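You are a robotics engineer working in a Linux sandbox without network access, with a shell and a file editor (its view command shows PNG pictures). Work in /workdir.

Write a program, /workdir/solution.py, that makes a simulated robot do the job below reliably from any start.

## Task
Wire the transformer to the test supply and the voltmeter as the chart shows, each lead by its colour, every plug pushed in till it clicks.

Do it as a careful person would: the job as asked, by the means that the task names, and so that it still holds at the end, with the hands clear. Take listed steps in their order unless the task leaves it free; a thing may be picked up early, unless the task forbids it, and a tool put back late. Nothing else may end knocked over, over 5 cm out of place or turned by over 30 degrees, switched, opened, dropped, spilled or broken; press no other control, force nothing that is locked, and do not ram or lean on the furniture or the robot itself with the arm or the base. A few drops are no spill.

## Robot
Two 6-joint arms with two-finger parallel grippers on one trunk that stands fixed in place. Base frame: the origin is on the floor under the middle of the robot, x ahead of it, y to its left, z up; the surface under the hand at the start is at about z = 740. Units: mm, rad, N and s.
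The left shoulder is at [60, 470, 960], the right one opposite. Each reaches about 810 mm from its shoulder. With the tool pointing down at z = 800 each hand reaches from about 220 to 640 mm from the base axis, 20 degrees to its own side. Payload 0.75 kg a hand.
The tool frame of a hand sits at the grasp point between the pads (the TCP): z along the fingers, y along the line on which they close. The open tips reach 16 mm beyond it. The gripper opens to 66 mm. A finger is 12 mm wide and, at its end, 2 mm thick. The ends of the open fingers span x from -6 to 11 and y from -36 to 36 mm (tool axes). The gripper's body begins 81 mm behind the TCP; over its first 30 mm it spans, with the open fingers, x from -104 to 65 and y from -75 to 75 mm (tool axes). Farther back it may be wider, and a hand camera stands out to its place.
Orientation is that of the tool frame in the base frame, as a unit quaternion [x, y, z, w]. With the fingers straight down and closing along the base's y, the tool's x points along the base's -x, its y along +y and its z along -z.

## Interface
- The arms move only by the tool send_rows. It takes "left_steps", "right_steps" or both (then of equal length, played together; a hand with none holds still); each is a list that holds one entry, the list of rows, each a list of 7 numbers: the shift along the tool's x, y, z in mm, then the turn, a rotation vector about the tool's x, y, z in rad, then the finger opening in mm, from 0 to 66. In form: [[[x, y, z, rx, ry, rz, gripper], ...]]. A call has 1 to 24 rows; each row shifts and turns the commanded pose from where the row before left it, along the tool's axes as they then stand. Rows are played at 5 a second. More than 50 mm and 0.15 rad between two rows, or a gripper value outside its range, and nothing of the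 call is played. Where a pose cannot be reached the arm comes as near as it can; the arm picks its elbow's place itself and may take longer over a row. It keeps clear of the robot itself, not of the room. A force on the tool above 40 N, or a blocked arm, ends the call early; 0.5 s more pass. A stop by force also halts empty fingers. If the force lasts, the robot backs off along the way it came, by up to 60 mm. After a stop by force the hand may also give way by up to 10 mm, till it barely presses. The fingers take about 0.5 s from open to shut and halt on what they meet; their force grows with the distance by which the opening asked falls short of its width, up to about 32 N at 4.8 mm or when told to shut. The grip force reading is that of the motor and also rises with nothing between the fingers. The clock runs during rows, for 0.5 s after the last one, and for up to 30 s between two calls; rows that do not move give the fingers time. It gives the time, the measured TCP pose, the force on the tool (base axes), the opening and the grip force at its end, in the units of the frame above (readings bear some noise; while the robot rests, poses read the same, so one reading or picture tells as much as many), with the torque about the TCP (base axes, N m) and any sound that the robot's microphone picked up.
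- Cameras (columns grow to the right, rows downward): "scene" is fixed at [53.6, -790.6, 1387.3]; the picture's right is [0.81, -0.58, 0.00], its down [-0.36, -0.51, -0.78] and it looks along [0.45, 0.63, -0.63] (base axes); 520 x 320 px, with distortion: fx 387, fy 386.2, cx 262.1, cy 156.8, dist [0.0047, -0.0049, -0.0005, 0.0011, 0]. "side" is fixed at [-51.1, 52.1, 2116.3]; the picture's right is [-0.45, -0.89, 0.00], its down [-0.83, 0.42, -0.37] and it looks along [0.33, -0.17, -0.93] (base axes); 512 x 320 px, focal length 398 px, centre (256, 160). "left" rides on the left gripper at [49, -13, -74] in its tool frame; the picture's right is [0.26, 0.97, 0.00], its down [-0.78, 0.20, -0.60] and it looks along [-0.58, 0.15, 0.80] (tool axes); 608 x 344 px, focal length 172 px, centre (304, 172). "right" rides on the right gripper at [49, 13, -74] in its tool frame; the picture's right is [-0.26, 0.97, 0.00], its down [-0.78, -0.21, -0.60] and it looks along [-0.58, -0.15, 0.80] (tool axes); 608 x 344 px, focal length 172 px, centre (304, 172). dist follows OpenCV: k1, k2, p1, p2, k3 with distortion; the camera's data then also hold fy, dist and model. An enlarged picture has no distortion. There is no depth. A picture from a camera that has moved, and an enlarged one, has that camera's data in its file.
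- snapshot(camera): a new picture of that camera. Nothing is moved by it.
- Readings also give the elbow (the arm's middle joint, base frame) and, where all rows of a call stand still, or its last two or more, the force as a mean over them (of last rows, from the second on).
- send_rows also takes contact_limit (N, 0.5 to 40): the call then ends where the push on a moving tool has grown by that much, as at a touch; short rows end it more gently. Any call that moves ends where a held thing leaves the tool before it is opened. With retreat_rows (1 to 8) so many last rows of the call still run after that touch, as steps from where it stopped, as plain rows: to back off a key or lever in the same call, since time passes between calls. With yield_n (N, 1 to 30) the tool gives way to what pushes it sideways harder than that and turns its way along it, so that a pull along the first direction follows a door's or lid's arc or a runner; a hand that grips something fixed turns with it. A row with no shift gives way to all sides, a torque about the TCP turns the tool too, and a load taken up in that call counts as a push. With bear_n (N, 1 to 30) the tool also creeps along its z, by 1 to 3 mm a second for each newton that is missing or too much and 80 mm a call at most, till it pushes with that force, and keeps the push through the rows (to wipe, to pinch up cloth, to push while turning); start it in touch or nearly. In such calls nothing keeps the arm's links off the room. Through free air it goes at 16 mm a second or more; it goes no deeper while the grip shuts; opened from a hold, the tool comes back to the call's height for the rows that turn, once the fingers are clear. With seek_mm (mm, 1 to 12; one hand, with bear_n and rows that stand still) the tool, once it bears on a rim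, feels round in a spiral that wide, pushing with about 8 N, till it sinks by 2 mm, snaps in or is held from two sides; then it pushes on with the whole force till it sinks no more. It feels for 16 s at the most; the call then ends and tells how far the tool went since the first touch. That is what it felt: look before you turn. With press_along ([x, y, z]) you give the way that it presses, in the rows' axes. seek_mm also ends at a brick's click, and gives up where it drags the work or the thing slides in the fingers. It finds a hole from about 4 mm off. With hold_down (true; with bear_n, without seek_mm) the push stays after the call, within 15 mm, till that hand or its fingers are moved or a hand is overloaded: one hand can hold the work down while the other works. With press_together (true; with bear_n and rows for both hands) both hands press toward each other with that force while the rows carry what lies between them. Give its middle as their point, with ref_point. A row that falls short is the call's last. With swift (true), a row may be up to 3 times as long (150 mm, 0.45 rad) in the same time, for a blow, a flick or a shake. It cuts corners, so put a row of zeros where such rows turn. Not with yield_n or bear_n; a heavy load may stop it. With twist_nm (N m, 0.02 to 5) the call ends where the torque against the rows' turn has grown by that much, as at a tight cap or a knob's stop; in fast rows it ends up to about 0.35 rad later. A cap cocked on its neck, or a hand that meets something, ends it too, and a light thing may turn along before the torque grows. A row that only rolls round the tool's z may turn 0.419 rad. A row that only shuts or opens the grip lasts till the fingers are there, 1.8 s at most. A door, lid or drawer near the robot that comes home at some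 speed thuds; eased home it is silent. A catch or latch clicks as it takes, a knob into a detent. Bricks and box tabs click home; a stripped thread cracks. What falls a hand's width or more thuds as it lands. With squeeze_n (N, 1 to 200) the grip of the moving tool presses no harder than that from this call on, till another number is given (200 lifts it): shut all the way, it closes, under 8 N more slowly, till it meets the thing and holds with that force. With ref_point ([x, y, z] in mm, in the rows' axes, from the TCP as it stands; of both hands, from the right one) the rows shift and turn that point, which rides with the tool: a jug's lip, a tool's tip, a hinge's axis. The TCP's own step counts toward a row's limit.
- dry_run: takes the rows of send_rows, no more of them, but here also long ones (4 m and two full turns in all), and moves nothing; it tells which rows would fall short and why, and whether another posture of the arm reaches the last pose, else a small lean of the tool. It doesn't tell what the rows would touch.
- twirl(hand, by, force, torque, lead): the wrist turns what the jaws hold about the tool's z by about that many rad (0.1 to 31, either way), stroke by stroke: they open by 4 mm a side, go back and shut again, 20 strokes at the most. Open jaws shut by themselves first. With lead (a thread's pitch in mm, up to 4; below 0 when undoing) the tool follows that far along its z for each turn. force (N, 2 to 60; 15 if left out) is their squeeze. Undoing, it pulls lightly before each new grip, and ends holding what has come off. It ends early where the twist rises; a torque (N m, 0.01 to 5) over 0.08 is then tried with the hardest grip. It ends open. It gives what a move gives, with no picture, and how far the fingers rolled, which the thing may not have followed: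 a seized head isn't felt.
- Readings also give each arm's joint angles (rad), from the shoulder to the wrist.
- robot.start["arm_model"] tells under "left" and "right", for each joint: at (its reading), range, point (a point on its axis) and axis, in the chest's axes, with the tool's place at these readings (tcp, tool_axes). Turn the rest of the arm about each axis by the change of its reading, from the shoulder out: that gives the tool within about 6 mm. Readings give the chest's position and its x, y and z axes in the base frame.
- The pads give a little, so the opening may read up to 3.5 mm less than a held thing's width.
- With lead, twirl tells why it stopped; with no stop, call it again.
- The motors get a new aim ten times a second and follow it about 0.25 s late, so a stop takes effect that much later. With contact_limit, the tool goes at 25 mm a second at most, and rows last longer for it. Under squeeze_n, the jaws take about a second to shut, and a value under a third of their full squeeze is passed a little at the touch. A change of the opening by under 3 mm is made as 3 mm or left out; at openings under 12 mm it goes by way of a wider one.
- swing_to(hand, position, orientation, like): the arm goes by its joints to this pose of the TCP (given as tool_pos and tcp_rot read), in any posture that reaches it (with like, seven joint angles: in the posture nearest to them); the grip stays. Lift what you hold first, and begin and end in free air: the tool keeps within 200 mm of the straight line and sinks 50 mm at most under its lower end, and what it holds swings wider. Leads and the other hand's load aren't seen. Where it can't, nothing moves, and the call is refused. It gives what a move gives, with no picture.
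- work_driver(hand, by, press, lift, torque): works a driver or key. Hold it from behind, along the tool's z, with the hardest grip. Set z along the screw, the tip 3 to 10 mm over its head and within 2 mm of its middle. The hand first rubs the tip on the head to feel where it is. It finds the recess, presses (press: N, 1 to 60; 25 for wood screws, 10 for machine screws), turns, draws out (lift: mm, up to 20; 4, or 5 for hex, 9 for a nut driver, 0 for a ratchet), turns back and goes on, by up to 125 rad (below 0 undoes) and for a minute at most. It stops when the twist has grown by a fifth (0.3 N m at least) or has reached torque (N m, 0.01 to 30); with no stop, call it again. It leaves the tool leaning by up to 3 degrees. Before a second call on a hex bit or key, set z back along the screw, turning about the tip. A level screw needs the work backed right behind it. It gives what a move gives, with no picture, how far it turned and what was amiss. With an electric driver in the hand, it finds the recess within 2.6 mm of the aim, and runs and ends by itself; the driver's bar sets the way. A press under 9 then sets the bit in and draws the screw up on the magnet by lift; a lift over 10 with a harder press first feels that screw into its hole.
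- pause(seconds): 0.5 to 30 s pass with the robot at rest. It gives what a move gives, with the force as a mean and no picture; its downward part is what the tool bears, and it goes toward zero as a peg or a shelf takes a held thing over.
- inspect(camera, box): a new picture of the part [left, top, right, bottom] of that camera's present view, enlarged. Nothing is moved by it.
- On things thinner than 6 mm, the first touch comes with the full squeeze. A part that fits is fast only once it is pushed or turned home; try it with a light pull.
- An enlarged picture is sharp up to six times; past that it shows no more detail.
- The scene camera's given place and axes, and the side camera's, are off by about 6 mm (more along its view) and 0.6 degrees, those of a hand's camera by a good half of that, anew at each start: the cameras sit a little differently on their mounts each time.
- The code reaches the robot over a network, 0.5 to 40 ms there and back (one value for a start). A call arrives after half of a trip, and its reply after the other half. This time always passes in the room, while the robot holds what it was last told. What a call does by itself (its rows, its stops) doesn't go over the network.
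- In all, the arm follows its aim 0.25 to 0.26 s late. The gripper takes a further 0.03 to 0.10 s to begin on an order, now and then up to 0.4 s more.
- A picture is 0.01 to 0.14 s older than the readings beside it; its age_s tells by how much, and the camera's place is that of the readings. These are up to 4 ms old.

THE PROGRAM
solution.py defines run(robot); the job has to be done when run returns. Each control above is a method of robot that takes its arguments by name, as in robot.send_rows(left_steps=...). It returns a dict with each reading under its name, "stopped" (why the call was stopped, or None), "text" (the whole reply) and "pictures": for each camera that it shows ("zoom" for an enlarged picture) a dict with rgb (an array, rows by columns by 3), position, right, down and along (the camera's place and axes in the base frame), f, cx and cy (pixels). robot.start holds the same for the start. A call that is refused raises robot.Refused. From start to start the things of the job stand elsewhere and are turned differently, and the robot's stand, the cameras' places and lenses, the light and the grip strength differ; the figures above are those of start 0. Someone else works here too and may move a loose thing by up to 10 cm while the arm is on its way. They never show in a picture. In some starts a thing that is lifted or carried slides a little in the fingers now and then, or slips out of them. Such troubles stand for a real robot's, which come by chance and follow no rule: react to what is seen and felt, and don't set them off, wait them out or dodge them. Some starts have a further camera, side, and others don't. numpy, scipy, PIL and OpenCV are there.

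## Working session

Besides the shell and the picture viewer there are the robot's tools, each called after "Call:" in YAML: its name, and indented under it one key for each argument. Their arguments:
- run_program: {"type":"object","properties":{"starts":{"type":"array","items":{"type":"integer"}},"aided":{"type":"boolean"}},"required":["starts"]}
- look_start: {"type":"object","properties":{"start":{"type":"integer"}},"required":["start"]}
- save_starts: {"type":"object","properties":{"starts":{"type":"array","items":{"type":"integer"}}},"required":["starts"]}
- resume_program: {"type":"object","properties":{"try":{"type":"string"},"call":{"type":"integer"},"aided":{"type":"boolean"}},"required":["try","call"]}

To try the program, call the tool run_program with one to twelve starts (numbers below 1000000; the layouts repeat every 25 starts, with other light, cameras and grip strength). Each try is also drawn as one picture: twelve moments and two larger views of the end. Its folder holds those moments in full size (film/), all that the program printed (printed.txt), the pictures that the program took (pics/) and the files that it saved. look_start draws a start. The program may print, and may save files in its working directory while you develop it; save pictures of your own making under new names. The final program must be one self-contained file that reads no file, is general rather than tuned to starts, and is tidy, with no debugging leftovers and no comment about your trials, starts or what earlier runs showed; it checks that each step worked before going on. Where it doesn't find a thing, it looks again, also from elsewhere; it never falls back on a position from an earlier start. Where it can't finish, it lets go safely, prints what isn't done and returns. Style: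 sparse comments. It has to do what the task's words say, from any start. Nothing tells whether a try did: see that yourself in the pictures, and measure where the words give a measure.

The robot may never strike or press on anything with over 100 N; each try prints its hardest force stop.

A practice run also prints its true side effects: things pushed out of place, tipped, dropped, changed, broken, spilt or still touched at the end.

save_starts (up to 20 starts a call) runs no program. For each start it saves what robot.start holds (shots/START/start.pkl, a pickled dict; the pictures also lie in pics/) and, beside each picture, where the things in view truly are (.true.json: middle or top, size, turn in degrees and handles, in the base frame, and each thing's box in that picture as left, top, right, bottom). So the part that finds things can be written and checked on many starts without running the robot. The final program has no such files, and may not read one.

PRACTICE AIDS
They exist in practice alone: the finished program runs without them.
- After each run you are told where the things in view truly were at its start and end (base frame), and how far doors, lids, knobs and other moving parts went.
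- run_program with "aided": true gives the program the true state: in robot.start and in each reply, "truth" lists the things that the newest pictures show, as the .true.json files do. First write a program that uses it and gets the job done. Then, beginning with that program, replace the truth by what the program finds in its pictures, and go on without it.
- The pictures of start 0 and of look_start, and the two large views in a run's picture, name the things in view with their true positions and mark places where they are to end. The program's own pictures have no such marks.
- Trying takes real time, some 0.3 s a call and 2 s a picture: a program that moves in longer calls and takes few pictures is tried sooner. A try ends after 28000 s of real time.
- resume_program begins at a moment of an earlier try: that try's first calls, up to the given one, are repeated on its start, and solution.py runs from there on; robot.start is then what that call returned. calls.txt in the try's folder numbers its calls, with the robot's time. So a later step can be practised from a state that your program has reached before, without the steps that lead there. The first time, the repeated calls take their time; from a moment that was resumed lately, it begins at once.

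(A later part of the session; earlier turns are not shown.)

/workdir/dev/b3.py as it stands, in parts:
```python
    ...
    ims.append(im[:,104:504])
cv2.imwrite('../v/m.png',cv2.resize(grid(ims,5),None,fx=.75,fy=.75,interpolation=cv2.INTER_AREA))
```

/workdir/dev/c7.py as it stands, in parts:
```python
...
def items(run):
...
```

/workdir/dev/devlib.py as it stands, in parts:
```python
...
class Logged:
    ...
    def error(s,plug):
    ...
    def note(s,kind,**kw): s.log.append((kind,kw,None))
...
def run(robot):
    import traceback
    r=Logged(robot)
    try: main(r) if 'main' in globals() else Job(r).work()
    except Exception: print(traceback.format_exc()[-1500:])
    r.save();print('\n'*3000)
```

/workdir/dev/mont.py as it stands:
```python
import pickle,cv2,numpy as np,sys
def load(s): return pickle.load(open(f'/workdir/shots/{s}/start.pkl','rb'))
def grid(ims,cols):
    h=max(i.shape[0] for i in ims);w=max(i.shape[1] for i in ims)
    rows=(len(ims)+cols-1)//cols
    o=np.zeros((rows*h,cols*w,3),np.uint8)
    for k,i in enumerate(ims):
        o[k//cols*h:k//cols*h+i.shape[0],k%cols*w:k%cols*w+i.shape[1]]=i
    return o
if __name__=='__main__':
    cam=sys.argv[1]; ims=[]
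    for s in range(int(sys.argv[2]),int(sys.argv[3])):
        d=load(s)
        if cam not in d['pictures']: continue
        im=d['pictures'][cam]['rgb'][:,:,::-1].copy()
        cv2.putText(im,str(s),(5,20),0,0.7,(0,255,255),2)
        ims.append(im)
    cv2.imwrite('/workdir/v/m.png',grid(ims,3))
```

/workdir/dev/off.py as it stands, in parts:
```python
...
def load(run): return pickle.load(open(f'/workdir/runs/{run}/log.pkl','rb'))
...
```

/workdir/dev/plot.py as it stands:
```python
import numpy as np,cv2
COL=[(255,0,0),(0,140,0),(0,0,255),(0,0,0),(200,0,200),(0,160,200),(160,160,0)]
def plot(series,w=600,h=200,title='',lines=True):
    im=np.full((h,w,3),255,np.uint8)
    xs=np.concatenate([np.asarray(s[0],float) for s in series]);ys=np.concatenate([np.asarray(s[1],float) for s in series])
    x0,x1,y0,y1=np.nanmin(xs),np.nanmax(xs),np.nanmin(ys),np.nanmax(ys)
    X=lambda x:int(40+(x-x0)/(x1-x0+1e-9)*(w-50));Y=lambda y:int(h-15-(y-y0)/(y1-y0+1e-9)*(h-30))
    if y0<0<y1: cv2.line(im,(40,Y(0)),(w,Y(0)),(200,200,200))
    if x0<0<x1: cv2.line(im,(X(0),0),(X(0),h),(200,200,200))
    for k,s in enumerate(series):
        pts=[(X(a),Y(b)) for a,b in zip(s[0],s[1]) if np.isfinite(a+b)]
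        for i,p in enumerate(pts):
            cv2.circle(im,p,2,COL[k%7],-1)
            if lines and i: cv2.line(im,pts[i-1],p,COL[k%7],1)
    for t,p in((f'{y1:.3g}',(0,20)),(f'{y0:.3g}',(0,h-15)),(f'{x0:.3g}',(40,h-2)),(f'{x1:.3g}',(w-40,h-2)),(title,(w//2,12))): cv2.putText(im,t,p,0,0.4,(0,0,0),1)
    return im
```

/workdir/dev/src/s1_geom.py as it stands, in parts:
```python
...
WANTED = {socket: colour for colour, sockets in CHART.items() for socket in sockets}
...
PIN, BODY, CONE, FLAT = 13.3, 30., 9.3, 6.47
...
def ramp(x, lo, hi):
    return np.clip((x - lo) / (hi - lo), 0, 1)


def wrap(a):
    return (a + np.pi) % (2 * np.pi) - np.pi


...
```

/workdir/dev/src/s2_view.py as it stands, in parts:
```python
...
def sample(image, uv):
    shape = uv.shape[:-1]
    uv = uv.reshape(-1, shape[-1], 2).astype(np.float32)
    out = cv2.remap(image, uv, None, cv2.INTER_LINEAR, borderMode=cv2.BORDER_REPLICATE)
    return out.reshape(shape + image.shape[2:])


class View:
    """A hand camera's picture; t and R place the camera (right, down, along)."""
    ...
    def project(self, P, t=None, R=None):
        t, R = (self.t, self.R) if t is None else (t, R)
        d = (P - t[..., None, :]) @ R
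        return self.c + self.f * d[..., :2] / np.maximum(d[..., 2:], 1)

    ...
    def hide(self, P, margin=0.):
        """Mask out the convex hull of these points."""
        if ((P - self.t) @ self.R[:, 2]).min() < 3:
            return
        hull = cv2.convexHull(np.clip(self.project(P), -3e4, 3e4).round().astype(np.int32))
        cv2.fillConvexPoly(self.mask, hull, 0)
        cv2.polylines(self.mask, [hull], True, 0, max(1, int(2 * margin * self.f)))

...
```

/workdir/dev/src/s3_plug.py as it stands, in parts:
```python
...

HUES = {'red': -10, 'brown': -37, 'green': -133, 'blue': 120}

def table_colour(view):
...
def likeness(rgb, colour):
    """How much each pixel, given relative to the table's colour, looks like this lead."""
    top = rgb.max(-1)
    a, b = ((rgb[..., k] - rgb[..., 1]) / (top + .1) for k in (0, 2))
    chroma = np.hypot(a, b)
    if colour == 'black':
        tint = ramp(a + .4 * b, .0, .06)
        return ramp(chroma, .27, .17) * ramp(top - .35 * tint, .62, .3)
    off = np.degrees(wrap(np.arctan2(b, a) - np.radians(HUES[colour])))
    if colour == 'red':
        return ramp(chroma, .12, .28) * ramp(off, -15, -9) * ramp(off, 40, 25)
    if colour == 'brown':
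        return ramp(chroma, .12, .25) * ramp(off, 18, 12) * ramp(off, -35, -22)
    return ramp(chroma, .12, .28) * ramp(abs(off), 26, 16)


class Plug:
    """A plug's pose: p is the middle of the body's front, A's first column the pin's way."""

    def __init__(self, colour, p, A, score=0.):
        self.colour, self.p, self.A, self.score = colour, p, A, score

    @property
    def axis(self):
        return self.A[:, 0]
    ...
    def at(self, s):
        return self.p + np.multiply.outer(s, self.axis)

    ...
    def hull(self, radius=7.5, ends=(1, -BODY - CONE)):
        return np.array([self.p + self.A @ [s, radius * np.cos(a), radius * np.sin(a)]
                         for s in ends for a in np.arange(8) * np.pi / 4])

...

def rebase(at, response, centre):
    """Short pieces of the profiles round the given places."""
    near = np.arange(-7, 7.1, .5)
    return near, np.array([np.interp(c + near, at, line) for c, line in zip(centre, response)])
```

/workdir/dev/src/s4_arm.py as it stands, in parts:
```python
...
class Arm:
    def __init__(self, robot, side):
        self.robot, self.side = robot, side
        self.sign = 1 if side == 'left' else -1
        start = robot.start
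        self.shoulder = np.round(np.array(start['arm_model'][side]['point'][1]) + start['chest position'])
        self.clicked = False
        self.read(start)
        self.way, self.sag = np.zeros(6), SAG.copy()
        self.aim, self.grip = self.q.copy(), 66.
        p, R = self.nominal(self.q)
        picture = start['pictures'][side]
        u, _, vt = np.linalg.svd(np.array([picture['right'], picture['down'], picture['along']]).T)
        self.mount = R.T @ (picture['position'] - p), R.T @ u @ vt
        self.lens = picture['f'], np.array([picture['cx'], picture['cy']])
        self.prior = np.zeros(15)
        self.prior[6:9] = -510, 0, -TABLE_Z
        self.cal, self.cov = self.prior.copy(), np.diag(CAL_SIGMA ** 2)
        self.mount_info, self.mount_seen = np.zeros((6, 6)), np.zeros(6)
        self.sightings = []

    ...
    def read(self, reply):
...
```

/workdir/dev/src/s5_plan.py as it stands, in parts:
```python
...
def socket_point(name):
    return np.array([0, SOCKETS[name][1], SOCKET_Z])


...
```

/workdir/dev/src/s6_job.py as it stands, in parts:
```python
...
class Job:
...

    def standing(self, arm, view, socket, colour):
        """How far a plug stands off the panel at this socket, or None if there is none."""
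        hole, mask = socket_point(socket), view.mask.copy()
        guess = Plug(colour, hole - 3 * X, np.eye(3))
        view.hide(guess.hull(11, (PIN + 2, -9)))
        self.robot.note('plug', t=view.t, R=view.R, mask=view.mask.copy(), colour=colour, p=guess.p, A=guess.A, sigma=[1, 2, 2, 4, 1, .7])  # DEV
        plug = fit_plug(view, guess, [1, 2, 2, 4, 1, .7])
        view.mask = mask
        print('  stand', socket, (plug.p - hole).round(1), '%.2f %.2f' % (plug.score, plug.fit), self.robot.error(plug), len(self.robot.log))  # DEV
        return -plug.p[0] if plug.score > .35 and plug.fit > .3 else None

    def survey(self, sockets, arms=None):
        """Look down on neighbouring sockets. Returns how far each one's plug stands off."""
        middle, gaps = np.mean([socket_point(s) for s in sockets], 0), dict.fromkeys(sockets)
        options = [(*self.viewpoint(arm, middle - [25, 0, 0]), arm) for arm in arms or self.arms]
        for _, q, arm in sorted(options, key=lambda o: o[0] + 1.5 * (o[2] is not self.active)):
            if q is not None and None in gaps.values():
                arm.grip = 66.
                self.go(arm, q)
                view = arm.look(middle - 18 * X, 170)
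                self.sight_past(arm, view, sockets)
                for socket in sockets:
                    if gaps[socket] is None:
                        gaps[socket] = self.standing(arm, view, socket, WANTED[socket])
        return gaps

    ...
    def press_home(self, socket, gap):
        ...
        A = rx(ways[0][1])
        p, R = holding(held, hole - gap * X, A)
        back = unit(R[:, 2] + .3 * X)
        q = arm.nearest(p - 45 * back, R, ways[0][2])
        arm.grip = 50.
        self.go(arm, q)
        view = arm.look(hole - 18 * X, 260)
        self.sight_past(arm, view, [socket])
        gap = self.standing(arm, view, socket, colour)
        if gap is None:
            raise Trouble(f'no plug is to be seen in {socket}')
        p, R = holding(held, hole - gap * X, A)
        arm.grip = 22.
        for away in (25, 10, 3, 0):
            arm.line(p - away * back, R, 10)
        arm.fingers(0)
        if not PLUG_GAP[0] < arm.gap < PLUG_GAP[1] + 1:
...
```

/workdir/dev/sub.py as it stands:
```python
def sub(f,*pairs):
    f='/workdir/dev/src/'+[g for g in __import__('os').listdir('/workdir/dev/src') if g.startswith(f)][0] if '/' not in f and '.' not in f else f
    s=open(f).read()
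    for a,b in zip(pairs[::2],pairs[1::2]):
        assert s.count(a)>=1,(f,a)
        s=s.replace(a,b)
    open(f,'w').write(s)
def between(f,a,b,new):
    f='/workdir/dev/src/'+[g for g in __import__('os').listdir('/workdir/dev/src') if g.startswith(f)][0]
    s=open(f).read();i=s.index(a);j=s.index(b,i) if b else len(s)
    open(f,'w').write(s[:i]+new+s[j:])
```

Call:
run_program:
  starts: [28,26,31]
  aided: true

```text
start 28: the program ran to its end; ended at 912 s after 954 calls; force stops 0; side effects: none; picture: runs/022_start28/film.png
truly, at the start (base frame, mm): brown lead middle [275.0, 200.0, 743.0]; brown plug middle [382.0, 232.0, 746.0], turned -92.0 degrees; brown plug middle [380.0, 160.0, 746.0], turned -92.0 degrees; blue lead middle [285.0, 336.0, 743.0]; blue plug middle [397.0, 344.0, 746.0], turned -105.0 degrees; blue plug middle [379.0, 274.0, 746.0], turned -105.0 degrees; green lead middle [332.0, 55.0, 743.0]; green plug middle [443.0, 72.0, 746.0], turned -100.0 degrees; green plug middle [431.0, 2.0, 746.0], turned -100.0 degrees; black lead middle [362.0, -200.0, 743.0]; black plug middle [472.0, -178.0, 746.0], turned -97.0 degrees; black plug middle [462.0, -249.0, 746.0], turned -97.0 degrees; red lead middle [315.0, -75.0, 743.0]; red plug middle [423.0, -48.0, 746.0], turned -95.0 degrees; red plug middle [418.0, -120.0, 746.0], turned -95.0 degrees; rewound transformer middle [587.0, 50.0, 792.0], turned -90.0 degrees
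truly, at the end (base frame, mm): brown lead middle [423.0, 185.0, 761.0]; brown plug middle [507.0, 303.0, 788.0], turned -89.0 degrees; brown plug middle [507.0, 70.0, 788.0], turned -91.0 degrees; blue lead middle [418.0, 188.0, 780.0]; blue plug middle [507.0, 106.0, 788.0], turned -91.0 degrees; blue plug middle [506.0, 265.0, 788.0], turned -89.0 degrees; green lead middle [416.0, 190.0, 767.0]; green plug middle [506.0, 142.0, 788.0], turned -91.0 degrees; green plug middle [506.0, 227.0, 788.0], turned -90.0 degrees; black lead middle [432.0, -44.0, 789.0]; black plug middle [507.0, -135.0, 788.0], turned -89.0 degrees; black plug middle [507.0, 25.0, 788.0], turned -91.0 degrees; red lead middle [406.0, -108.0, 764.0]; red plug middle [507.0, -48.0, 788.0], turned -90.0 degrees; red plug middle [506.0, -175.0, 788.0], turned -91.0 degrees

start 26: the program ran to its end; ended at 1236 s after 1289 calls; force stops 0; side effects: none; picture: runs/022_start26/film.png
truly, at the start (base frame, mm): brown lead middle [350.0, 126.0, 743.0]; brown plug middle [461.0, 143.0, 746.0], turned -100.0 degrees; brown plug middle [448.0, 72.0, 746.0], turned -100.0 degrees; blue lead middle [355.0, 242.0, 743.0]; blue plug middle [452.0, 298.0, 746.0], turned -79.0 degrees; blue plug middle [466.0, 227.0, 746.0], turned -79.0 degrees; green lead middle [293.0, -39.0, 743.0]; green plug middle [403.0, 20.0, 746.0], turned -71.0 degrees; green plug middle [392.0, -65.0, 746.0], turned -81.0 degrees; black lead middle [312.0, -355.0, 743.0]; black plug middle [395.0, -278.0, 746.0], turned -66.0 degrees; black plug middle [424.0, -344.0, 746.0], turned -66.0 degrees; red lead middle [309.0, -137.0, 743.0]; red plug middle [412.0, -109.0, 746.0], turned -94.0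 degrees; red plug middle [418.0, -177.0, 746.0], turned -94.0 degrees; rewound transformer middle [587.0, -50.0, 792.0], turned -90.0 degrees
truly, at the end (base frame, mm): brown lead middle [441.0, 96.0, 768.0]; brown plug middle [507.0, 203.0, 788.0], turned -90.0 degrees; brown plug middle [506.0, -30.0, 788.0], turned -90.0 degrees; blue lead middle [426.0, 88.0, 773.0]; blue plug middle [508.0, 6.0, 788.0], turned -91.0 degrees; blue plug middle [506.0, 165.0, 788.0], turned -89.0 degrees; green lead middle [417.0, 92.0, 767.0]; green plug middle [507.0, 42.0, 788.0], turned -91.0 degrees; green plug middle [507.0, 127.0, 788.0], turned -90.0 degrees; black lead middle [421.0, -153.0, 776.0]; black plug middle [507.0, -235.0, 788.0], turned -90.0 degrees; black plug middle [508.0, -76.0, 788.0], turned -89.0 degrees; red lead middle [422.0, -212.0, 768.0]; red plug middle [506.0, -275.0, 788.0], turned -91.0 degrees; red plug middle [506.0, -148.0, 788.0], turned -89.0 degrees

start 31: the program ran to its end; ended at 1150 s after 1114 calls; force stops 0; side effects: none; picture: runs/022_start31/film.png
truly, at the start (base frame, mm): brown lead middle [304.0, 208.0, 743.0]; brown plug middle [416.0, 205.0, 746.0], turned -110.0 degrees; brown plug middle [391.0, 137.0, 746.0], turned -110.0 degrees; blue lead middle [360.0, 297.0, 743.0]; blue plug middle [460.0, 347.0, 746.0], turned -82.0 degrees; blue plug middle [470.0, 276.0, 746.0], turned -82.0 degrees; green lead middle [344.0, 31.0, 743.0]; green plug middle [453.0, 58.0, 746.0], turned -95.0 degrees; green plug middle [447.0, -13.0, 746.0], turned -95.0 degrees; black lead middle [245.0, -183.0, 743.0]; black plug middle [356.0, -167.0, 747.0], turned -103.0 degrees; black plug middle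 [341.0, -240.0, 746.0], turned -101.0 degrees; red lead middle [348.0, -139.0, 743.0]; red plug middle [429.0, -62.0, 746.0], turned -65.0 degrees; red plug middle [459.0, -128.0, 746.0], turned -65.0 degrees; rewound transformer middle [587.0, 50.0, 792.0], turned -90.0 degrees
truly, at the end (base frame, mm): brown lead middle [421.0, 188.0, 764.0]; brown plug middle [506.0, 303.0, 788.0], turned -89.0 degrees; brown plug middle [507.0, 70.0, 788.0], turned -91.0 degrees; blue lead middle [419.0, 193.0, 776.0]; blue plug middle [507.0, 106.0, 788.0], turned -91.0 degrees; blue plug middle [507.0, 265.0, 788.0], turned -89.0 degrees; green lead middle [416.0, 187.0, 771.0]; green plug middle [506.0, 142.0, 788.0], turned -91.0 degrees; green plug middle [507.0, 227.0, 788.0], turned -89.0 degrees; black lead middle [429.0, -39.0, 778.0]; black plug middle [507.0, -135.0, 788.0], turned -91.0 degrees; black plug middle [507.0, 24.0, 788.0], turned -89.0 degrees; red lead middle [406.0, -111.0, 764.0]; red plug middle [507.0, -48.0, 788.0], turned -90.0 degrees; red plug middle [507.0, -175.0, 788.0], turned -90.0 degrees
```

```bash
cd /workdir/dev; ls ../runs | tail -4; cat > s.sh <<'E'
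#!/bin/bash
# s.sh run...: compact story of a run
for r in "$@"; do echo "== $r"; python - $r <<'P'
import sys,re
for l in open(f'/workdir/runs/{sys.argv[1]}/printed.txt'):
    l=l.rstrip()
    if not l or re.match(r'  (see|near|held|down|sight|stand)',l) or re.match(r'(left|right) \d',l): continue
    m=re.match(r'  push (\w+) \[.*?\] (\d+) (.*) (E.*)?$',l) or re.match(r'  push (\w+) \[.*?\] (\d+) (.*)()$',l)
    if m:
        t=m[3].split();F=[float(x.split(',')[-1]) for x in t]
        l=f'  push {m[1]} @{m[2]} n{len(t)} last {t[-1] if t else ""} maxF {max(F+[0]):.0f} {m[4] or ""}'
    l=re.sub(r' \(the readings.*','',l);l=re.sub(r' +',' ',l).replace("'",'')
    print(l[:170])
P
done
E
chmod +x s.sh; ./s.sh 022_start28 022_start26 022_start31
```

```text
021_start3
022_start26
022_start28
022_start31
== 022_start28
brown [-141. 114. 7.] -2 -> primary 230 V (left, 25, 0) t 51.1 84
 push True @152 n18 last 15:13.7,0.3,1.2,21 maxF 29 E[-0.8 -0.1 0.1] y-0 p0/2
brown [-131. 180. 6.] 55 -> supply L (left, 30, 0) t 97.6 163
 push True @237 n22 last 18:12.6,-0.0,0.8,13 maxF 21 E[-1.9 -0.6 0.7] y1 p0/0
green [-77. 26. 7.] -10 -> transformer earth (left, 30, 0) t 149.6 250
 push True @308 n14 last 7:11.5,-1.3,0.2,16 maxF 21 E[-2. -1.7 0.1] y-0 p0/-1
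green [-88. -44. 8.] -32 -> supply earth (left, 30, 0) t 191.2 319
 push True @435 n28 last 8:12.5,0.1,0.4,8 maxF 20 E[-1. -0.4 0.3] y-0 p0/0
blue [-141. 227. 7.] -14 -> supply N (left, 25, 16) t 263.0 448
 push True @519 n20 last 14:12.3,0.6,0.3,19 maxF 23 E[-1.2 -0.2 0.3] y0 p-0/1
blue [-113. 303. 6.] 36 -> primary 0 (left, 30, 0) t 311.0 530
 push True @593 n16 last 11:12.8,-0.8,0.4,23 maxF 23 E[-1.7 -1.3 0.3] y-0 p0/-1
black [ -48. -224. 7.] -8 -> voltmeter COM (right, 30, 0) t 357.2 606
 push True @675 n20 last 14:12.6,0.6,0.4,13 maxF 20 E[-1.9 -0. 0.4] y0 p0/1
black [ -57. -295. 8.] -15 -> secondary 0 (right, 30, 0) t 401.7 686
 push True @750 n17 last 13:12.3,0.9,0.8,18 maxF 30 E[-1.2 0.5 0.7] y-0 p0/0
red [-97. -94. 7.] -4 -> secondary 24 V (right, 30, 0) t 446.9 763
 push True @834 n20 last 19:14.6,0.7,1.9,32 maxF 35 E[0.1 0. 0.6] y0 p0/2
red [-100. -168. 7.] -20 -> voltmeter V (right, 30, 0) t 492.1 845
 push True @920 n22 last 18:12.8,1.3,0.5,25 maxF 28 E[-0.7 0.8 0.5] y1 p0/1
REOPEN voltmeter COM None
REOPEN primary 230 V None
REOPEN supply L None
TROUBLE no plug is to be seen in voltmeter COM 952
TROUBLE no plug is to be seen in voltmeter COM 959
TROUBLE no plug is to be seen in voltmeter COM 966
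TROUBLE no plug is to be seen in voltmeter COM 973
TROUBLE no plug is to be seen in voltmeter COM 980
TROUBLE no loose black plug is to be seen 1063
TROUBLE no loose black plug is to be seen 1142
TROUBLE no loose brown plug is to be seen 1196
TROUBLE no loose brown plug is to be seen 1249
TROUBLE no loose brown plug is to be seen 1300
TROUBLE no loose brown plug is to be seen 1351
TROUBLE no loose brown plug is to be seen 1402
TROUBLE no loose brown plug is to be seen 1455
TROUBLE no loose brown plug is to be seen 1506
seated 7 time 911.5 903.9
== 022_start26
brown [-59. 196. 7.] -10 -> supply L (left, 30, 0) t 52.0 86
 push True @165 n25 last 19:12.8,-0.9,0.6,32 maxF 32 E[-0.7 -1.5 0.6] y-0 p0/1
brown [-71. 126. 7.] -25 -> primary 230 V (left, 30, 0) t 103.7 176
 push True @237 n16 last 11:12.2,-0.8,0.8,12 maxF 31 E[-1.3 -1.4 0.7] y0 p0/0
green [-118. 73. 7.] 19 -> transformer earth (left, 30, -8) t 154.3 264
 push True @329 n18 last 13:12.2,-1.8,1.0,26 maxF 29 E[-1.3 -2.3 0.1] y-1 p-0/1
green [-114. -16. 8.] -42 -> supply earth (left, 30, 0) t 199.7 340
 push True @416 n22 last 18:12.8,-1.0,0.5,20 maxF 26 E[-1.7 -1.4 0.5] y1 p-0/0
blue [-54. 279. 7.] 12 -> supply N (left, 30, 0) t 251.5 429
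 push True @509 n18 last 12:12.7,0.1,0.2,13 maxF 20 E[-0.8 -0.5 0.2] y-0 p0/0
blue [-66. 348. 8.] 24 -> primary 0 (left, 30, 0) t 306.8 520
 push True @597 n24 last 21:13.5,-0.0,1.1,23 maxF 32 E[-1. -0.5 0.9] y1 p0/1
red [-102. -124. 7.] -5 -> secondary 24 V (right, 30, 0) t 361.1 610
 push True @682 n20 last 14:14.2,1.3,0.4,16 maxF 19 E[0.7 0.9 0.3] y-0 p0/0
red [-74. -30. 5.] 10 -> voltmeter V (right, 30, 0) t 409.9 693
 push True @766 n22 last 19:12.4,1.0,0.7,15 maxF 22 E[-1.1 0.5 0.6] y-0 p0/1
black [-125. -224. 6.] 24 -> voltmeter COM (right, 30, -24) t 461.5 779
 push True @860 n26 last 20:12.4,0.7,0.7,24 maxF 28 E[-2.1 0.2 0.6] y-1 p0/0
black [ -93. -286. 8.] -25 -> secondary 0 (right, 30, 0) t 515.4 871
 push True @940 n20 last 14:12.9,0.7,1.0,13 maxF 25 E[-1.6 0.1 0.9] y-1 p0/0
REOPEN voltmeter COM None
REOPEN primary 230 V None
REOPEN primary 0 None
REOPEN supply L None
 push False @1002 n10 last 13:1.4,0.3,1.0,27 maxF 28 E[-14.1 -0.1 1.1] y-0 p-0/1
TROUBLE the plug did not click into primary 0 1006
 push False @1039 n10 last 14:0.5,0.3,0.4,15 maxF 22 E[-15. -0. 0.5] y-0 p-0/1
TROUBLE the plug did not click into primary 0 1043
 push False @1111 n25 last 36:10.9,1.6,0.5,29 maxF 33 E[-4.6 1.1 0.5] y-0 p0/1
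TROUBLE the plug did not click into primary 0 1115
TROUBLE no loose blue plug is to be seen 1204
TROUBLE no loose blue plug is to be seen 1287
TROUBLE no loose blue plug is to be seen 1370
TROUBLE no loose blue plug is to be seen 1453
TROUBLE no plug is to be seen in voltmeter COM 1460
TROUBLE no plug is to be seen in voltmeter COM 1467
TROUBLE no plug is to be seen in voltmeter COM 1474
 push False @1537 n25 last 35:13.7,0.3,-0.0,28 maxF 36 E[-0.8 -0.4 0. ] y0 p-0/0
TROUBLE the plug did not click into voltmeter COM 1541
 push False @1604 n25 last 36:13.8,-0.6,0.2,34 maxF 36 E[-0.7 -1.2 0.3] y-1 p-0/1
TROUBLE the plug did not click into voltmeter COM 1608
 push False @1671 n25 last 36:13.4,-0.2,-0.0,28 maxF 32 E[-1.1 -0.6 -1. ] y-0 p-0/2
TROUBLE the plug did not click into voltmeter COM 1675
 push False @1738 n25 last 36:14.1,-0.1,0.1,32 maxF 33 E[-0.4 -0.6 -0.8] y0 p-0/2
TROUBLE the plug did not click into voltmeter COM 1742
TROUBLE no loose brown plug is to be seen 1800
TROUBLE no loose brown plug is to be seen 1851
TROUBLE no loose brown plug is to be seen 1904
TROUBLE no loose brown plug is to be seen 1955
TROUBLE no loose brown plug is to be seen 2004
TROUBLE no loose brown plug is to be seen 2053
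TROUBLE no loose brown plug is to be seen 2100
seated 6 time 1235.8 1227.2
== 022_start31
brown [-130. 91. 6.] -21 -> primary 230 V (left, 30, 8) t 52.4 82
 push True @145 n17 last 12:12.5,0.6,0.5,11 maxF 22 E[-1. 0.1 0.4] y1 p0/0
brown [-99. 151. 7.] 36 -> supply L (left, 30, 0) t 96.0 156
 push True @231 n23 last 18:12.4,0.3,0.6,17 maxF 25 E[-1.1 -0.4 0.6] y0 p0/1
green [-68. 10. 8.] -5 -> transformer earth (left, 30, 0) t 150.5 251
 push True @324 n22 last 16:12.0,-0.0,0.4,14 maxF 20 E[-1.5 -0.5 0.4] y1 p0/0
green [-72. -57. 8.] -34 -> supply earth (left, 30, 0) t 199.3 335
 push True @408 n22 last 18:13.0,0.1,0.9,21 maxF 27 E[-1.5 -0.4 0.9] y1 p-0/1
blue [-50. 229. 7.] 8 -> supply N (left, 30, 0) t 249.9 421
 push True @496 n23 last 20:12.9,0.3,0.3,29 maxF 29 E[-1.6 -0.2 0.2] y1 p0/1
blue [-60. 301. 8.] 11 -> primary 0 (left, 30, 0) t 299.8 507
 push True @582 n23 last 18:12.9,-0.2,0.4,15 maxF 23 E[-1.6 -0.7 0.4] y-0 p0/0
red [ -91. -110. 8.] 25 -> secondary 24 V (right, 30, 0) t 351.5 595
 push True @674 n25 last 22:12.5,-0.6,0.8,17 maxF 29 E[-2. -1.1 0.7] y-1 p0/1
red [ -60. -175. 8.] 27 -> voltmeter V (right, 30, -16) t 400.6 685
 push True @756 n20 last 14:12.5,-0.4,0.5,10 maxF 22 E[-1. -1. 0.4] y-1 p0/0
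black [-133. -153. 7.] 11 -> voltmeter COM (right, 25, 0) t 449.2 771
 push True @850 n25 last 22:13.7,-0.4,0.7,24 maxF 28 E[-0.8 -1.2 0.7] y1 p0/1
black [-170. -291. 7.] -67 -> secondary 0 (right, 30, 0) t 501.0 861
 push True @941 n24 last 21:13.4,0.0,0.9,22 maxF 29 E[-1.1 -0.5 0.7] y0 p0/1
REOPEN voltmeter COM None
REOPEN primary 230 V None
REOPEN supply L None
TROUBLE no loose black plug is to be seen 1029
TROUBLE no loose black plug is to be seen 1084
TROUBLE no loose black plug is to be seen 1145
TROUBLE no loose black plug is to be seen 1206
TROUBLE no loose black plug is to be seen 1263
TROUBLE no loose black plug is to be seen 1326
TROUBLE no loose black plug is to be seen 1391
TROUBLE no loose brown plug is to be seen 1456
TROUBLE no loose brown plug is to be seen 1511
TROUBLE no loose brown plug is to be seen 1568
TROUBLE no loose brown plug is to be seen 1621
TROUBLE no loose brown plug is to be seen 1674
TROUBLE no loose brown plug is to be seen 1727
TROUBLE no loose brown plug is to be seen 1780
seated 7 time 1150.0 1141.9
```

```bash
cd /workdir/dev; for r in 022_start28 022_start26 022_start31; do grep "  stand" ../runs/$r/printed.txt | head -16 | tr -s ' ' | cut -c7-100 | paste - - ; echo; done; python - <<'E'
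exec(open('off.py').read())
ims=[]
for run,lo,hi in(('022_start26',944,985),):
    L=load(run)
    for i in range(lo,hi):
        n,kw,r=L[i]
        if n=='inspect':
            ims.append(r['pictures']['zoom']['rgb'][:,:,::-1].copy());cv2.putText(ims[-1],str(i),(10,20),0,.6,(0,0,255),2)
cv2.imwrite('../v/m.png',cv2.resize(grid(ims[:6],3),None,fx=.8,fy=.8,interpolation=cv2.INTER_AREA))
E
```

```text
 voltmeter V [-0.3 1.1 0.1] 0.49 0.95 E[-0.5 0.8 0.2] y0 p-0/0 928	 voltmeter COM [0. 0.9 0.1] 0.33 1.00 E[-1.2 0.2 0.1] y-0 p0/0 929
 secondary 24 V [-0.1 -0.1 -0.2] 0.49 0.97 E[-1.3 -0.5 -0.2] y-0 p0/-1 932	 secondary 0 [-0.9 0.6 -0.1] 0.46 0.69 E[-2.1 -0.7 -0. ] y-0 p-0/0 933
 primary 230 V [-0. 0.1 -0.1] 0.01 0.97 E[-1.2 -0.2 -0.1] y0 p0/0 937	 primary 0 [-0.4 -0.2 0.1] 0.48 0.84 E[-1.6 -0.4 0.1] y-0 p-0/0 938
 transformer earth [-1.3 0. -0.1] 0.51 0.76 E[-1.5 -0.3 -0.2] y0 p0/-1 939	 supply earth [-0.5 0.1 -0.1] 0.50 1.00 E[-0.7 -0.6 -0.1] y0 p-0/0 942
 supply N [-1. 0.6 0.2] 0.51 1.00 E[-1.2 -0.3 0.2] y-0 p-0/0 943	 supply L [0. 0.2 0.1] 0.16 0.82 E[-1.2 -0.7 0.1] y-0 p-0/0 944
 voltmeter COM [-0.7 -0.1 -0. ] 0.36 1.00 E[-1.9 -0.8 -0. ] y-0 p0/0 949	 voltmeter COM [-0.7 -0.6 -0.1] 0.34 0.94 E[-1.9 -0.9 -0.2] y-2 p0/0 952
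 voltmeter COM [-0.4 0.3 0. ] 0.35 0.94 E[-1.6 -0.2 -0. ] y-1 p0/0 956	 voltmeter COM [-0.6 -0.4 -0.1] 0.34 0.94 E[-1.8 -0.9 -0.1] y-1 p0/0 959
 voltmeter COM [-0.7 0.3 0. ] 0.35 0.97 E[-1.9 -0.3 -0. ] y-1 p0/0 963	 voltmeter COM [-0.6 -0.4 -0.2] 0.32 0.94 E[-1.8 -0.8 -0.3] y-1 p0/0 966

 voltmeter V [-0.5 1.2 -0. ] 0.50 0.90 E[-0.7 0.8 -0. ] y1 p0/0 948	 voltmeter COM [-0.2 0.9 0.1] 0.34 1.00 E[-1.4 0.7 -0.1] y-1 p1/0 949
 secondary 24 V [-1.1 -0.4 -0.1] 0.52 0.86 E[-1.3 -0.9 -0.1] y-1 p-0/-1 952	 secondary 0 [ 0.2 -0.2 -0.2] 0.43 0.94 E[-1. -0.9 -0.2] y-0 p0/0 953
 primary 230 V [-1.6 1.2 -0.1] 0.19 0.61 E[-1.8 1. -0.1] y-1 p0/0 956	 primary 0 [-12.9 1.1 0. ] 0.61 0.30 E[-14.1 0.9 0. ] y-0 p-0/0 957
 transformer earth [-1.7 1.4 0.2] 0.46 1.00 E[-1.9 1. 0.2] y0 p0/-1 958	 primary 230 V [-1.2 0.2 -0. ] 0.11 0.95 E[-1.4 -0.4 -0.1] y0 p0/0 962
 primary 0 [-12.5 0.1 -0.1] 0.58 0.26 E[-13.6 -0.2 -0.1] y0 p0/0 963	 supply earth [ 0.2 -0.7 0.1] 0.47 1.00 E[-1. -1.4 0. ] y0 p0/0 966
 supply N [-0.7 -0.1 0.1] 0.48 1.00 E[-0.9 -1.2 0.2] y1 p-0/-1 967	 supply L [-0.1 -0.7 -0.1] 0.15 0.78 E[-1.3 -1.4 -0.2] y0 p0/0 968
 primary 0 [-12.2 1. -0.1] 0.59 0.30 E[-13.4 0.5 -0.1] y1 p-0/0 972	 primary 0 [-12.3 0.9 -0.3] 0.61 0.53 E[-13.5 0.4 -0.3] y1 p-0/0 976
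 primary 0 [-16.1 0.3 -0. ] 0.60 0.32 E[-18.3 -0.1 -0. ] y-0 p0/0 1010	 primary 0 [-12.6 0.6 -0.4] 0.60 0.41 E[-14.8 0.1 -0.3] y-0 p-0/0 1013

 voltmeter V [-0.6 -1.4 0.1] 0.50 1.00 E[-1.8 -1.9 0.1] y0 p-0/0 949	 voltmeter COM [ 0.2 -1. -0.1] 0.30 1.00 E[-1. -1.5 -0.1] y1 p-0/0 950
 secondary 24 V [-0.6 -0.3 -0.1] 0.50 0.91 E[-1.8 -0.6 -0. ] y-0 p-0/-1 953	 secondary 0 [ 0. 0.1 -0. ] 0.45 0.75 E[-1.2 -0.5 -0. ] y-1 p-0/0 954
 primary 230 V [-0.7 0.1 -0.1] 0.15 0.97 E[-1.9 -0.2 -0.1] y0 p0/0 958	 primary 0 [-0.1 0.1 0.1] 0.47 0.91 E[-1.3 -0.3 0.2] y0 p-0/0 959
 transformer earth [-1.2 0.1 -0.1] 0.46 0.76 E[-1.4 -0.3 -0.2] y0 p0/0 960	 supply earth [-0.4 -0.2 -0. ] 0.47 1.00 E[-1.6 -0.9 -0. ] y-1 p-0/0 963
 supply N [-0.1 -0. 0.1] 0.47 0.91 E[-1.3 -0.9 0.1] y-0 p-0/0 964	 supply L [-1. -0.3 -0.1] 0.24 0.86 E[-1.2 -1.1 -0.1] y-0 p0/0 965
 voltmeter COM [0.3 0.6 0.2] 0.33 0.82 E[-0.9 0.1 0.2] y1 p-0/0 970	 primary 230 V [-0.8 0.3 -0. ] 0.03 0.87 E[-2. -0. -0.] y0 p0/0 1395
 primary 230 V [-0.9 -0.5 0. ] 0.05 0.89 E[-2. -0.5 0.1] y-1 p-0/0 1399	 supply L [-0.1 -0.8 0. ] 0.22 0.88 E[-0.3 -1.4 0.1] y-2 p-0/0 1403
 voltmeter V [-0.3 -0.1 0.1] 0.48 0.91 E[-1.5 -0.7 0.2] y0 p-0/0 1783	 secondary 24 V [-0.6 -0.2 -0. ] 0.50 0.82 E[-1.8 -0.6 0.1] y-0 p-0/-1 1786
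```

View /workdir/v/m.png

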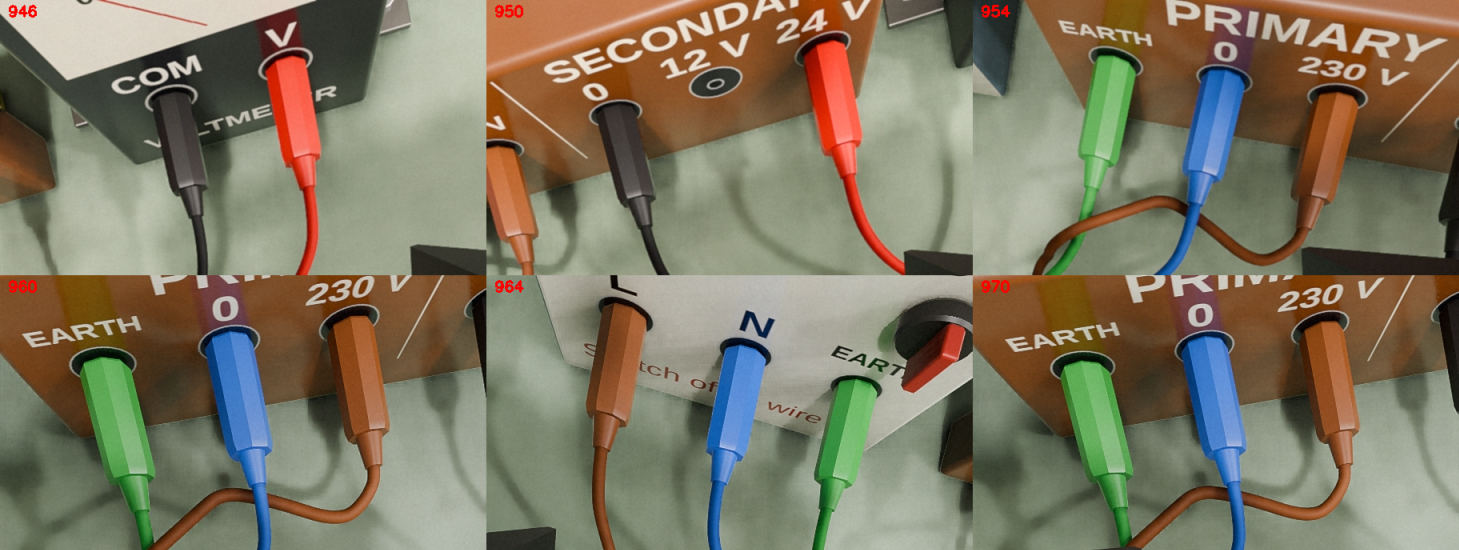

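```bash
cd /workdir/dev; cat > c14.py <<'E'
exec(open('off.py').read())
for run in sys.argv[1:]:
    L=load(run);out={}
    for i,(n,kw,r) in enumerate(L):
        if n=='plug' and kw['colour'] in('brown','red'):
            k=max(k for k in range(i) if L[k][0]=='inspect');v=View(L[k][2]['pictures']['zoom'],kw['t'],kw['R']);v.mask=kw['mask']
            kind={4:'lie',1:'sock'}.get(kw['sigma'][0]) if kw['sigma'][3]==4 else None
            if not kind: continue
            pl=Plug('',kw['p'],kw['A']);uv=v.project(np.array([pl.at(s)+w*pl.A[:,1] for s in np.arange(-24,-10,2.) for w in(-2,0,2)]))
            tc=table_colour(v);c=np.median(sample(v.rgb,uv[None])[0],0);rgb=c/tc;top=rgb.max();a,b=(rgb[[0,2]]-rgb[1])/(top+.1)
            out.setdefault((kw['colour'],kind),[]).append('%.0f/%.2f/%.2f'%(np.degrees(np.arctan2(b,a)),np.hypot(a,b),top))
    for k,o in sorted(out.items()): print(run[4:],k,' '.join(o[:9]))
E
python c14.py 022_start26 022_start28 022_start31 013_start3
```

```text
start26 ('brown', 'lie') -31/0.49/0.83 -36/0.02/0.95 -32/0.47/0.70 -24/0.47/0.79 -29/0.49/0.60 -23/0.47/0.82 -23/0.47/0.78 -27/0.48/0.65 -34/0.39/0.82
start26 ('brown', 'sock') -20/0.42/1.15 -25/0.51/1.01 -21/0.49/1.12 -18/0.42/1.35 -20/0.40/1.24 -20/0.43/1.26
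start26 ('red', 'lie') -5/0.69/1.28 -8/0.72/1.31 -6/0.71/1.26 -4/0.58/1.22 -7/0.73/1.26 -3/0.51/1.33 -8/0.76/1.35
start26 ('red', 'sock') -2/0.54/1.58 0/0.54/1.67 -1/0.52/1.50 -0/0.55/1.71
start28 ('brown', 'lie') -31/0.51/0.61 -31/0.55/0.81 -23/0.47/0.83 -33/0.53/0.65 -30/0.54/0.77 -22/0.41/0.94 -23/0.48/0.86 36/0.03/1.02 -25/0.54/0.67
start28 ('brown', 'sock') -20/0.45/1.32 -22/0.47/1.20 -20/0.45/1.33 -18/0.44/1.37
start28 ('red', 'lie') -10/0.73/1.27 -5/0.63/1.18 -10/0.75/1.33 -5/0.63/1.15 -11/0.77/1.35 -10/0.72/1.24 -12/0.77/1.32
start28 ('red', 'sock') -2/0.57/1.58 -2/0.58/1.59 -2/0.56/1.55 -1/0.57/1.60
start31 ('brown', 'lie') -38/0.57/0.83 -28/0.44/1.03 -32/0.54/0.84 -32/0.51/0.82 -36/0.54/0.53 -34/0.53/0.75 -36/0.54/0.59 -31/0.50/0.89 -28/0.17/0.78
start31 ('brown', 'sock') -22/0.41/1.23 -25/0.45/1.18 -22/0.41/1.24 -22/0.41/1.22 -19/0.39/1.28
start31 ('red', 'lie') -6/0.61/1.27 -9/0.64/1.16 -7/0.61/1.27 -7/0.65/1.17 -13/0.72/1.08 -6/0.61/1.29 -9/0.66/1.27
start31 ('red', 'sock') 2/0.47/1.41 2/0.48/1.44 4/0.44/1.40 4/0.42/1.36
start3 ('brown', 'lie') -37/0.53/0.60 -32/0.55/0.83 -26/0.47/0.76 -22/0.36/1.00 -33/0.55/0.77 -23/0.41/0.92 -25/0.49/0.85
start3 ('red', 'lie') -12/0.73/1.28 -6/0.64/1.18
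```

```bash
cd /workdir/dev; python - <<'E'
from sub import *
between('s3',"    off = np.degrees(wrap(","class Plug:","""    hue = np.degrees(np.arctan2(b, a))
    # Bright light pales brown toward red's hue, but red is then the stronger colour.
    redder = hue + 13 + 28 * (np.clip(chroma, .42, .75) - .42)
    if colour == 'red':
        return ramp(chroma, .12, .28) * ramp(redder, -3, 3) * ramp(hue, 30, 15)
    if colour == 'brown':
        return ramp(chroma, .12, .25) * ramp(redder, 3, -3) * ramp(hue, -72, -59)
    return ramp(chroma, .12, .28) * ramp(abs(hue - HUES[colour]), 26, 16)


""")
sub('s3',"HUES = {'red': -10, 'brown': -37, 'green': -133, 'blue': 120}","HUES = {'green': -133, 'blue': 120}")
between('s6',"    def standing(self","    def survey(self",'''    def standing(self, view, socket):
        """How far a plug stands off the panel at this socket, or None if there is none."""
        plug = plug_in_socket(view, WANTED[socket], socket_point(socket))
        self.robot.note('stand', t=view.t, R=view.R, mask=view.mask.copy(), socket=socket)  # DEV
        print('  stand', socket, plug and (plug.p - socket_point(socket)).round(1), plug and '%.2f %.2f' % (plug.score, plug.fit), plug and self.robot.error(plug), len(self.robot.log))  # DEV
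        return plug and -plug.p[0]

''')
sub('s6',"self.standing(arm, view, socket, WANTED[socket])","self.standing(view, socket)","self.standing(arm, view, socket, colour)","self.standing(view, socket)")
sub('s3',"def rebase(at",'''def plug_in_socket(view, colour, hole):
    """The plug that stands in this hole, judged by its rear half, or None."""
    mask, best = view.mask.copy(), None
    like = likeness(view.rgb / table_colour(view), colour)
    for gap in (.5, 4, 7.5, 11):
        guess = Plug(colour, hole - gap * X, np.eye(3))
        view.hide(guess.hull(11, (PIN + 2, -6)))
        plug = fit_plug(view, guess, [1, 2, 2, 1.2, 1, .7])
        view.mask = mask.copy()
        plug.score = sample(like, view.project(plug.at(np.linspace(-26, -4, 23)))[None]).mean()
        if plug.score > .4 and plug.fit > (best.fit + .1 if best else .6):
            best = plug
    return best


def rebase(at''')
E
cat > c15.py <<'E'
exec(open('off.py').read())
ff=fit_plug
def fit_plug(*a):
    p=ff(*a);T.append(p);return p
for run in sys.argv[1:]:
    L=load(run);n0=0;out=[]
    for i,(n,kw,r) in enumerate(L):
        if n=='plug' and kw['sigma'][:4]==[1,2,2,4] and n0<17:
            n0+=1
            k=max(k for k in range(i) if L[k][0]=='inspect');v=View(L[k][2]['pictures']['zoom'],kw['t'],kw['R'])
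            hole=kw['p']+3*X
            for h,tag in[(hole,'')]+([(hole-36*Y,'EMPTY')] if abs(hole[1]+23)<1 else []):
                T=[];p=plug_in_socket(v,kw['colour'],h)
                out.append('%s%s %s '%(tag,kw['colour'][:3],p and round(-p.p[0],1))+' '.join('%.0f:%.0f/%.0f'%(-t.p[0],10*t.score,100*t.fit) for t in T))
    print(run);print('\n'.join(' | '.join(out[k:k+3]) for k in range(0,len(out),3)))
E
python c15.py 022_start26 022_start28 022_start31
```

```text
022_start26
red 0.6 1:10/83 1:10/83 7:10/38 11:10/28 | bla 0.2 0:10/92 4:9/44 8:9/37 11:9/27 | red 1.1 1:10/89 1:10/89 7:10/41 11:10/30
bla -0.2 -0:10/89 -0:10/95 7:9/29 11:9/21 | EMPTYbla None 0:0/0 4:0/0 8:0/0 11:0/0 | bro 1.7 2:9/57 2:9/61 7:8/21 15:5/23
blu 0.6 1:10/61 1:10/61 7:9/19 13:9/20 | gre 1.6 2:9/100 2:9/100 7:8/38 11:7/31 | bro 1.1 1:10/90 1:10/87 2:10/90 11:10/28
blu None 0:10/58 0:10/52 8:10/29 12:10/28 | gre -0.1 -0:10/100 -0:10/100 8:9/36 11:9/25 | blu 0.8 1:10/95 1:10/91 7:10/39 11:10/28
bro 0.1 0:10/82 0:10/82 7:10/19 11:9/17 | blu 0.2 0:10/62 0:10/57 8:10/29 12:10/32 | blu -0.1 -0:10/93 4:10/43 7:10/34 12:10/50
blu None -0:10/58 0:10/52 8:10/20 11:10/12 | blu -0.1 -0:10/100 0:10/93 7:10/34 13:10/30 | blu None 0:10/48 0:10/44 8:9/19 12:10/29
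022_start28
red 0.3 0:10/93 0:10/90 7:10/37 11:10/26 | bla -0.0 -0:10/100 0:10/100 8:10/32 11:9/24 | red 0.1 0:10/100 0:10/100 7:10/35 11:10/26
bla 0.9 1:10/71 1:10/68 1:10/67 11:7/17 | EMPTYbla None 0:0/0 4:0/2 7:0/0 11:0/0 | bro 0.0 0:10/91 0:10/95 7:9/34 11:9/25
blu 0.4 0:10/90 1:10/87 7:10/23 11:10/17 | gre 1.3 1:10/76 1:10/76 2:10/76 11:10/15 | gre 0.5 1:10/100 1:10/100 1:10/100 11:10/28
blu 1.0 1:10/98 1:10/95 7:10/37 11:10/29 | bro -0.0 -0:10/78 0:10/82 7:10/37 11:10/26 | bla 0.7 1:10/90 1:10/77 7:10/35 11:10/25
bla 0.7 1:10/90 1:10/95 8:9/37 11:9/28 | bla 0.4 0:10/91 1:10/82 8:9/35 11:10/26 | bla 0.7 1:10/94 1:10/100 7:10/35 11:9/25
bla 0.7 1:10/80 1:10/77 8:9/33 11:10/25 | bla 0.6 1:10/92 1:10/95 7:9/37 11:10/27 | bla 0.7 1:10/94 1:10/79 7:10/37 11:10/27
022_start31
red 0.6 1:10/100 1:10/100 8:10/38 11:10/28 | bla -0.2 -0:10/100 -0:10/100 8:10/32 11:10/21 | red 0.5 1:10/91 1:10/84 7:10/37 11:10/26
bla -0.0 -0:10/75 0:10/75 7:9/18 11:8/12 | EMPTYbla None 0:0/0 4:0/0 7:0/0 11:0/0 | bro 0.7 1:10/91 1:10/93 7:9/34 11:9/25
blu 0.1 0:10/88 0:10/79 7:10/26 11:10/15 | gre 1.2 1:10/76 1:10/76 8:10/23 11:10/15 | gre 0.4 0:10/100 1:10/100 7:10/36 11:9/26
blu 0.2 0:10/92 0:10/95 7:10/38 11:10/27 | bro 0.9 1:10/85 1:10/82 7:10/38 11:10/30 | bla -0.2 -0:10/82 4:10/48 7:10/37 11:10/24
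bro 0.8 1:10/83 1:10/85 7:9/36 11:8/27 | bro 0.8 1:10/83 1:10/90 8:8/31 11:6/19 | bro 0.1 0:10/90 0:10/92 7:7/35 11:8/28
red 0.3 0:10/91 0:10/91 7:10/38 11:10/27 | red 0.3 0:10/83 1:10/85 7:10/37 11:10/30 | bla -0.0 -0:10/75 0:10/75 7:9/18 11:8/14
EMPTYbla None 0:0/0 4:0/0 7:0/0 11:0/0
```

```bash
cd /workdir; ls; ls dev dev/src; cat dev/build.sh; wc -l dev/src/*
```

```text
dev
pics
runs
shots
solution.py
start0
v
dev:
G.pkl
a1.py
a10.py
a11.py
a2.py
a3.py
a4.py
a5.py
a6.py
a7.py
a8.py
a9.py
b1.py
b2.py
b3.py
b4.py
base.py
build.sh
c1.py
c10.py
c11.py
c12.py
c13.py
c14.py
c15.py
c2.py
c3.py
c4.py
c5.py
c6.py
c7.py
c8.py
c9.py
ck.pkl
devlib.py
exp1.py
exp2.py
exp3.py
exp4.py
exp5.py
exp6.py
exp7.py
exp8.py
exp9.py
f1.py
fits.pkl
g.py
mont.py
off.py
p.sh
plot.py
replay13.py
s.sh
src
sub.py
vis0.py

dev/src:
s1_geom.py
s2_view.py
s3_plug.py
s4_arm.py
s5_plan.py
s6_job.py
#!/bin/bash
cd /workdir/dev; cat src/s*.py devlib.py $1 > ../solution.py; python -c "import ast;ast.parse(open('../solution.py').read())"
   85 dev/src/s1_geom.py
  242 dev/src/s2_view.py
  240 dev/src/s3_plug.py
  293 dev/src/s4_arm.py
  116 dev/src/s5_plan.py
  609 dev/src/s6_job.py
 1585 total
```

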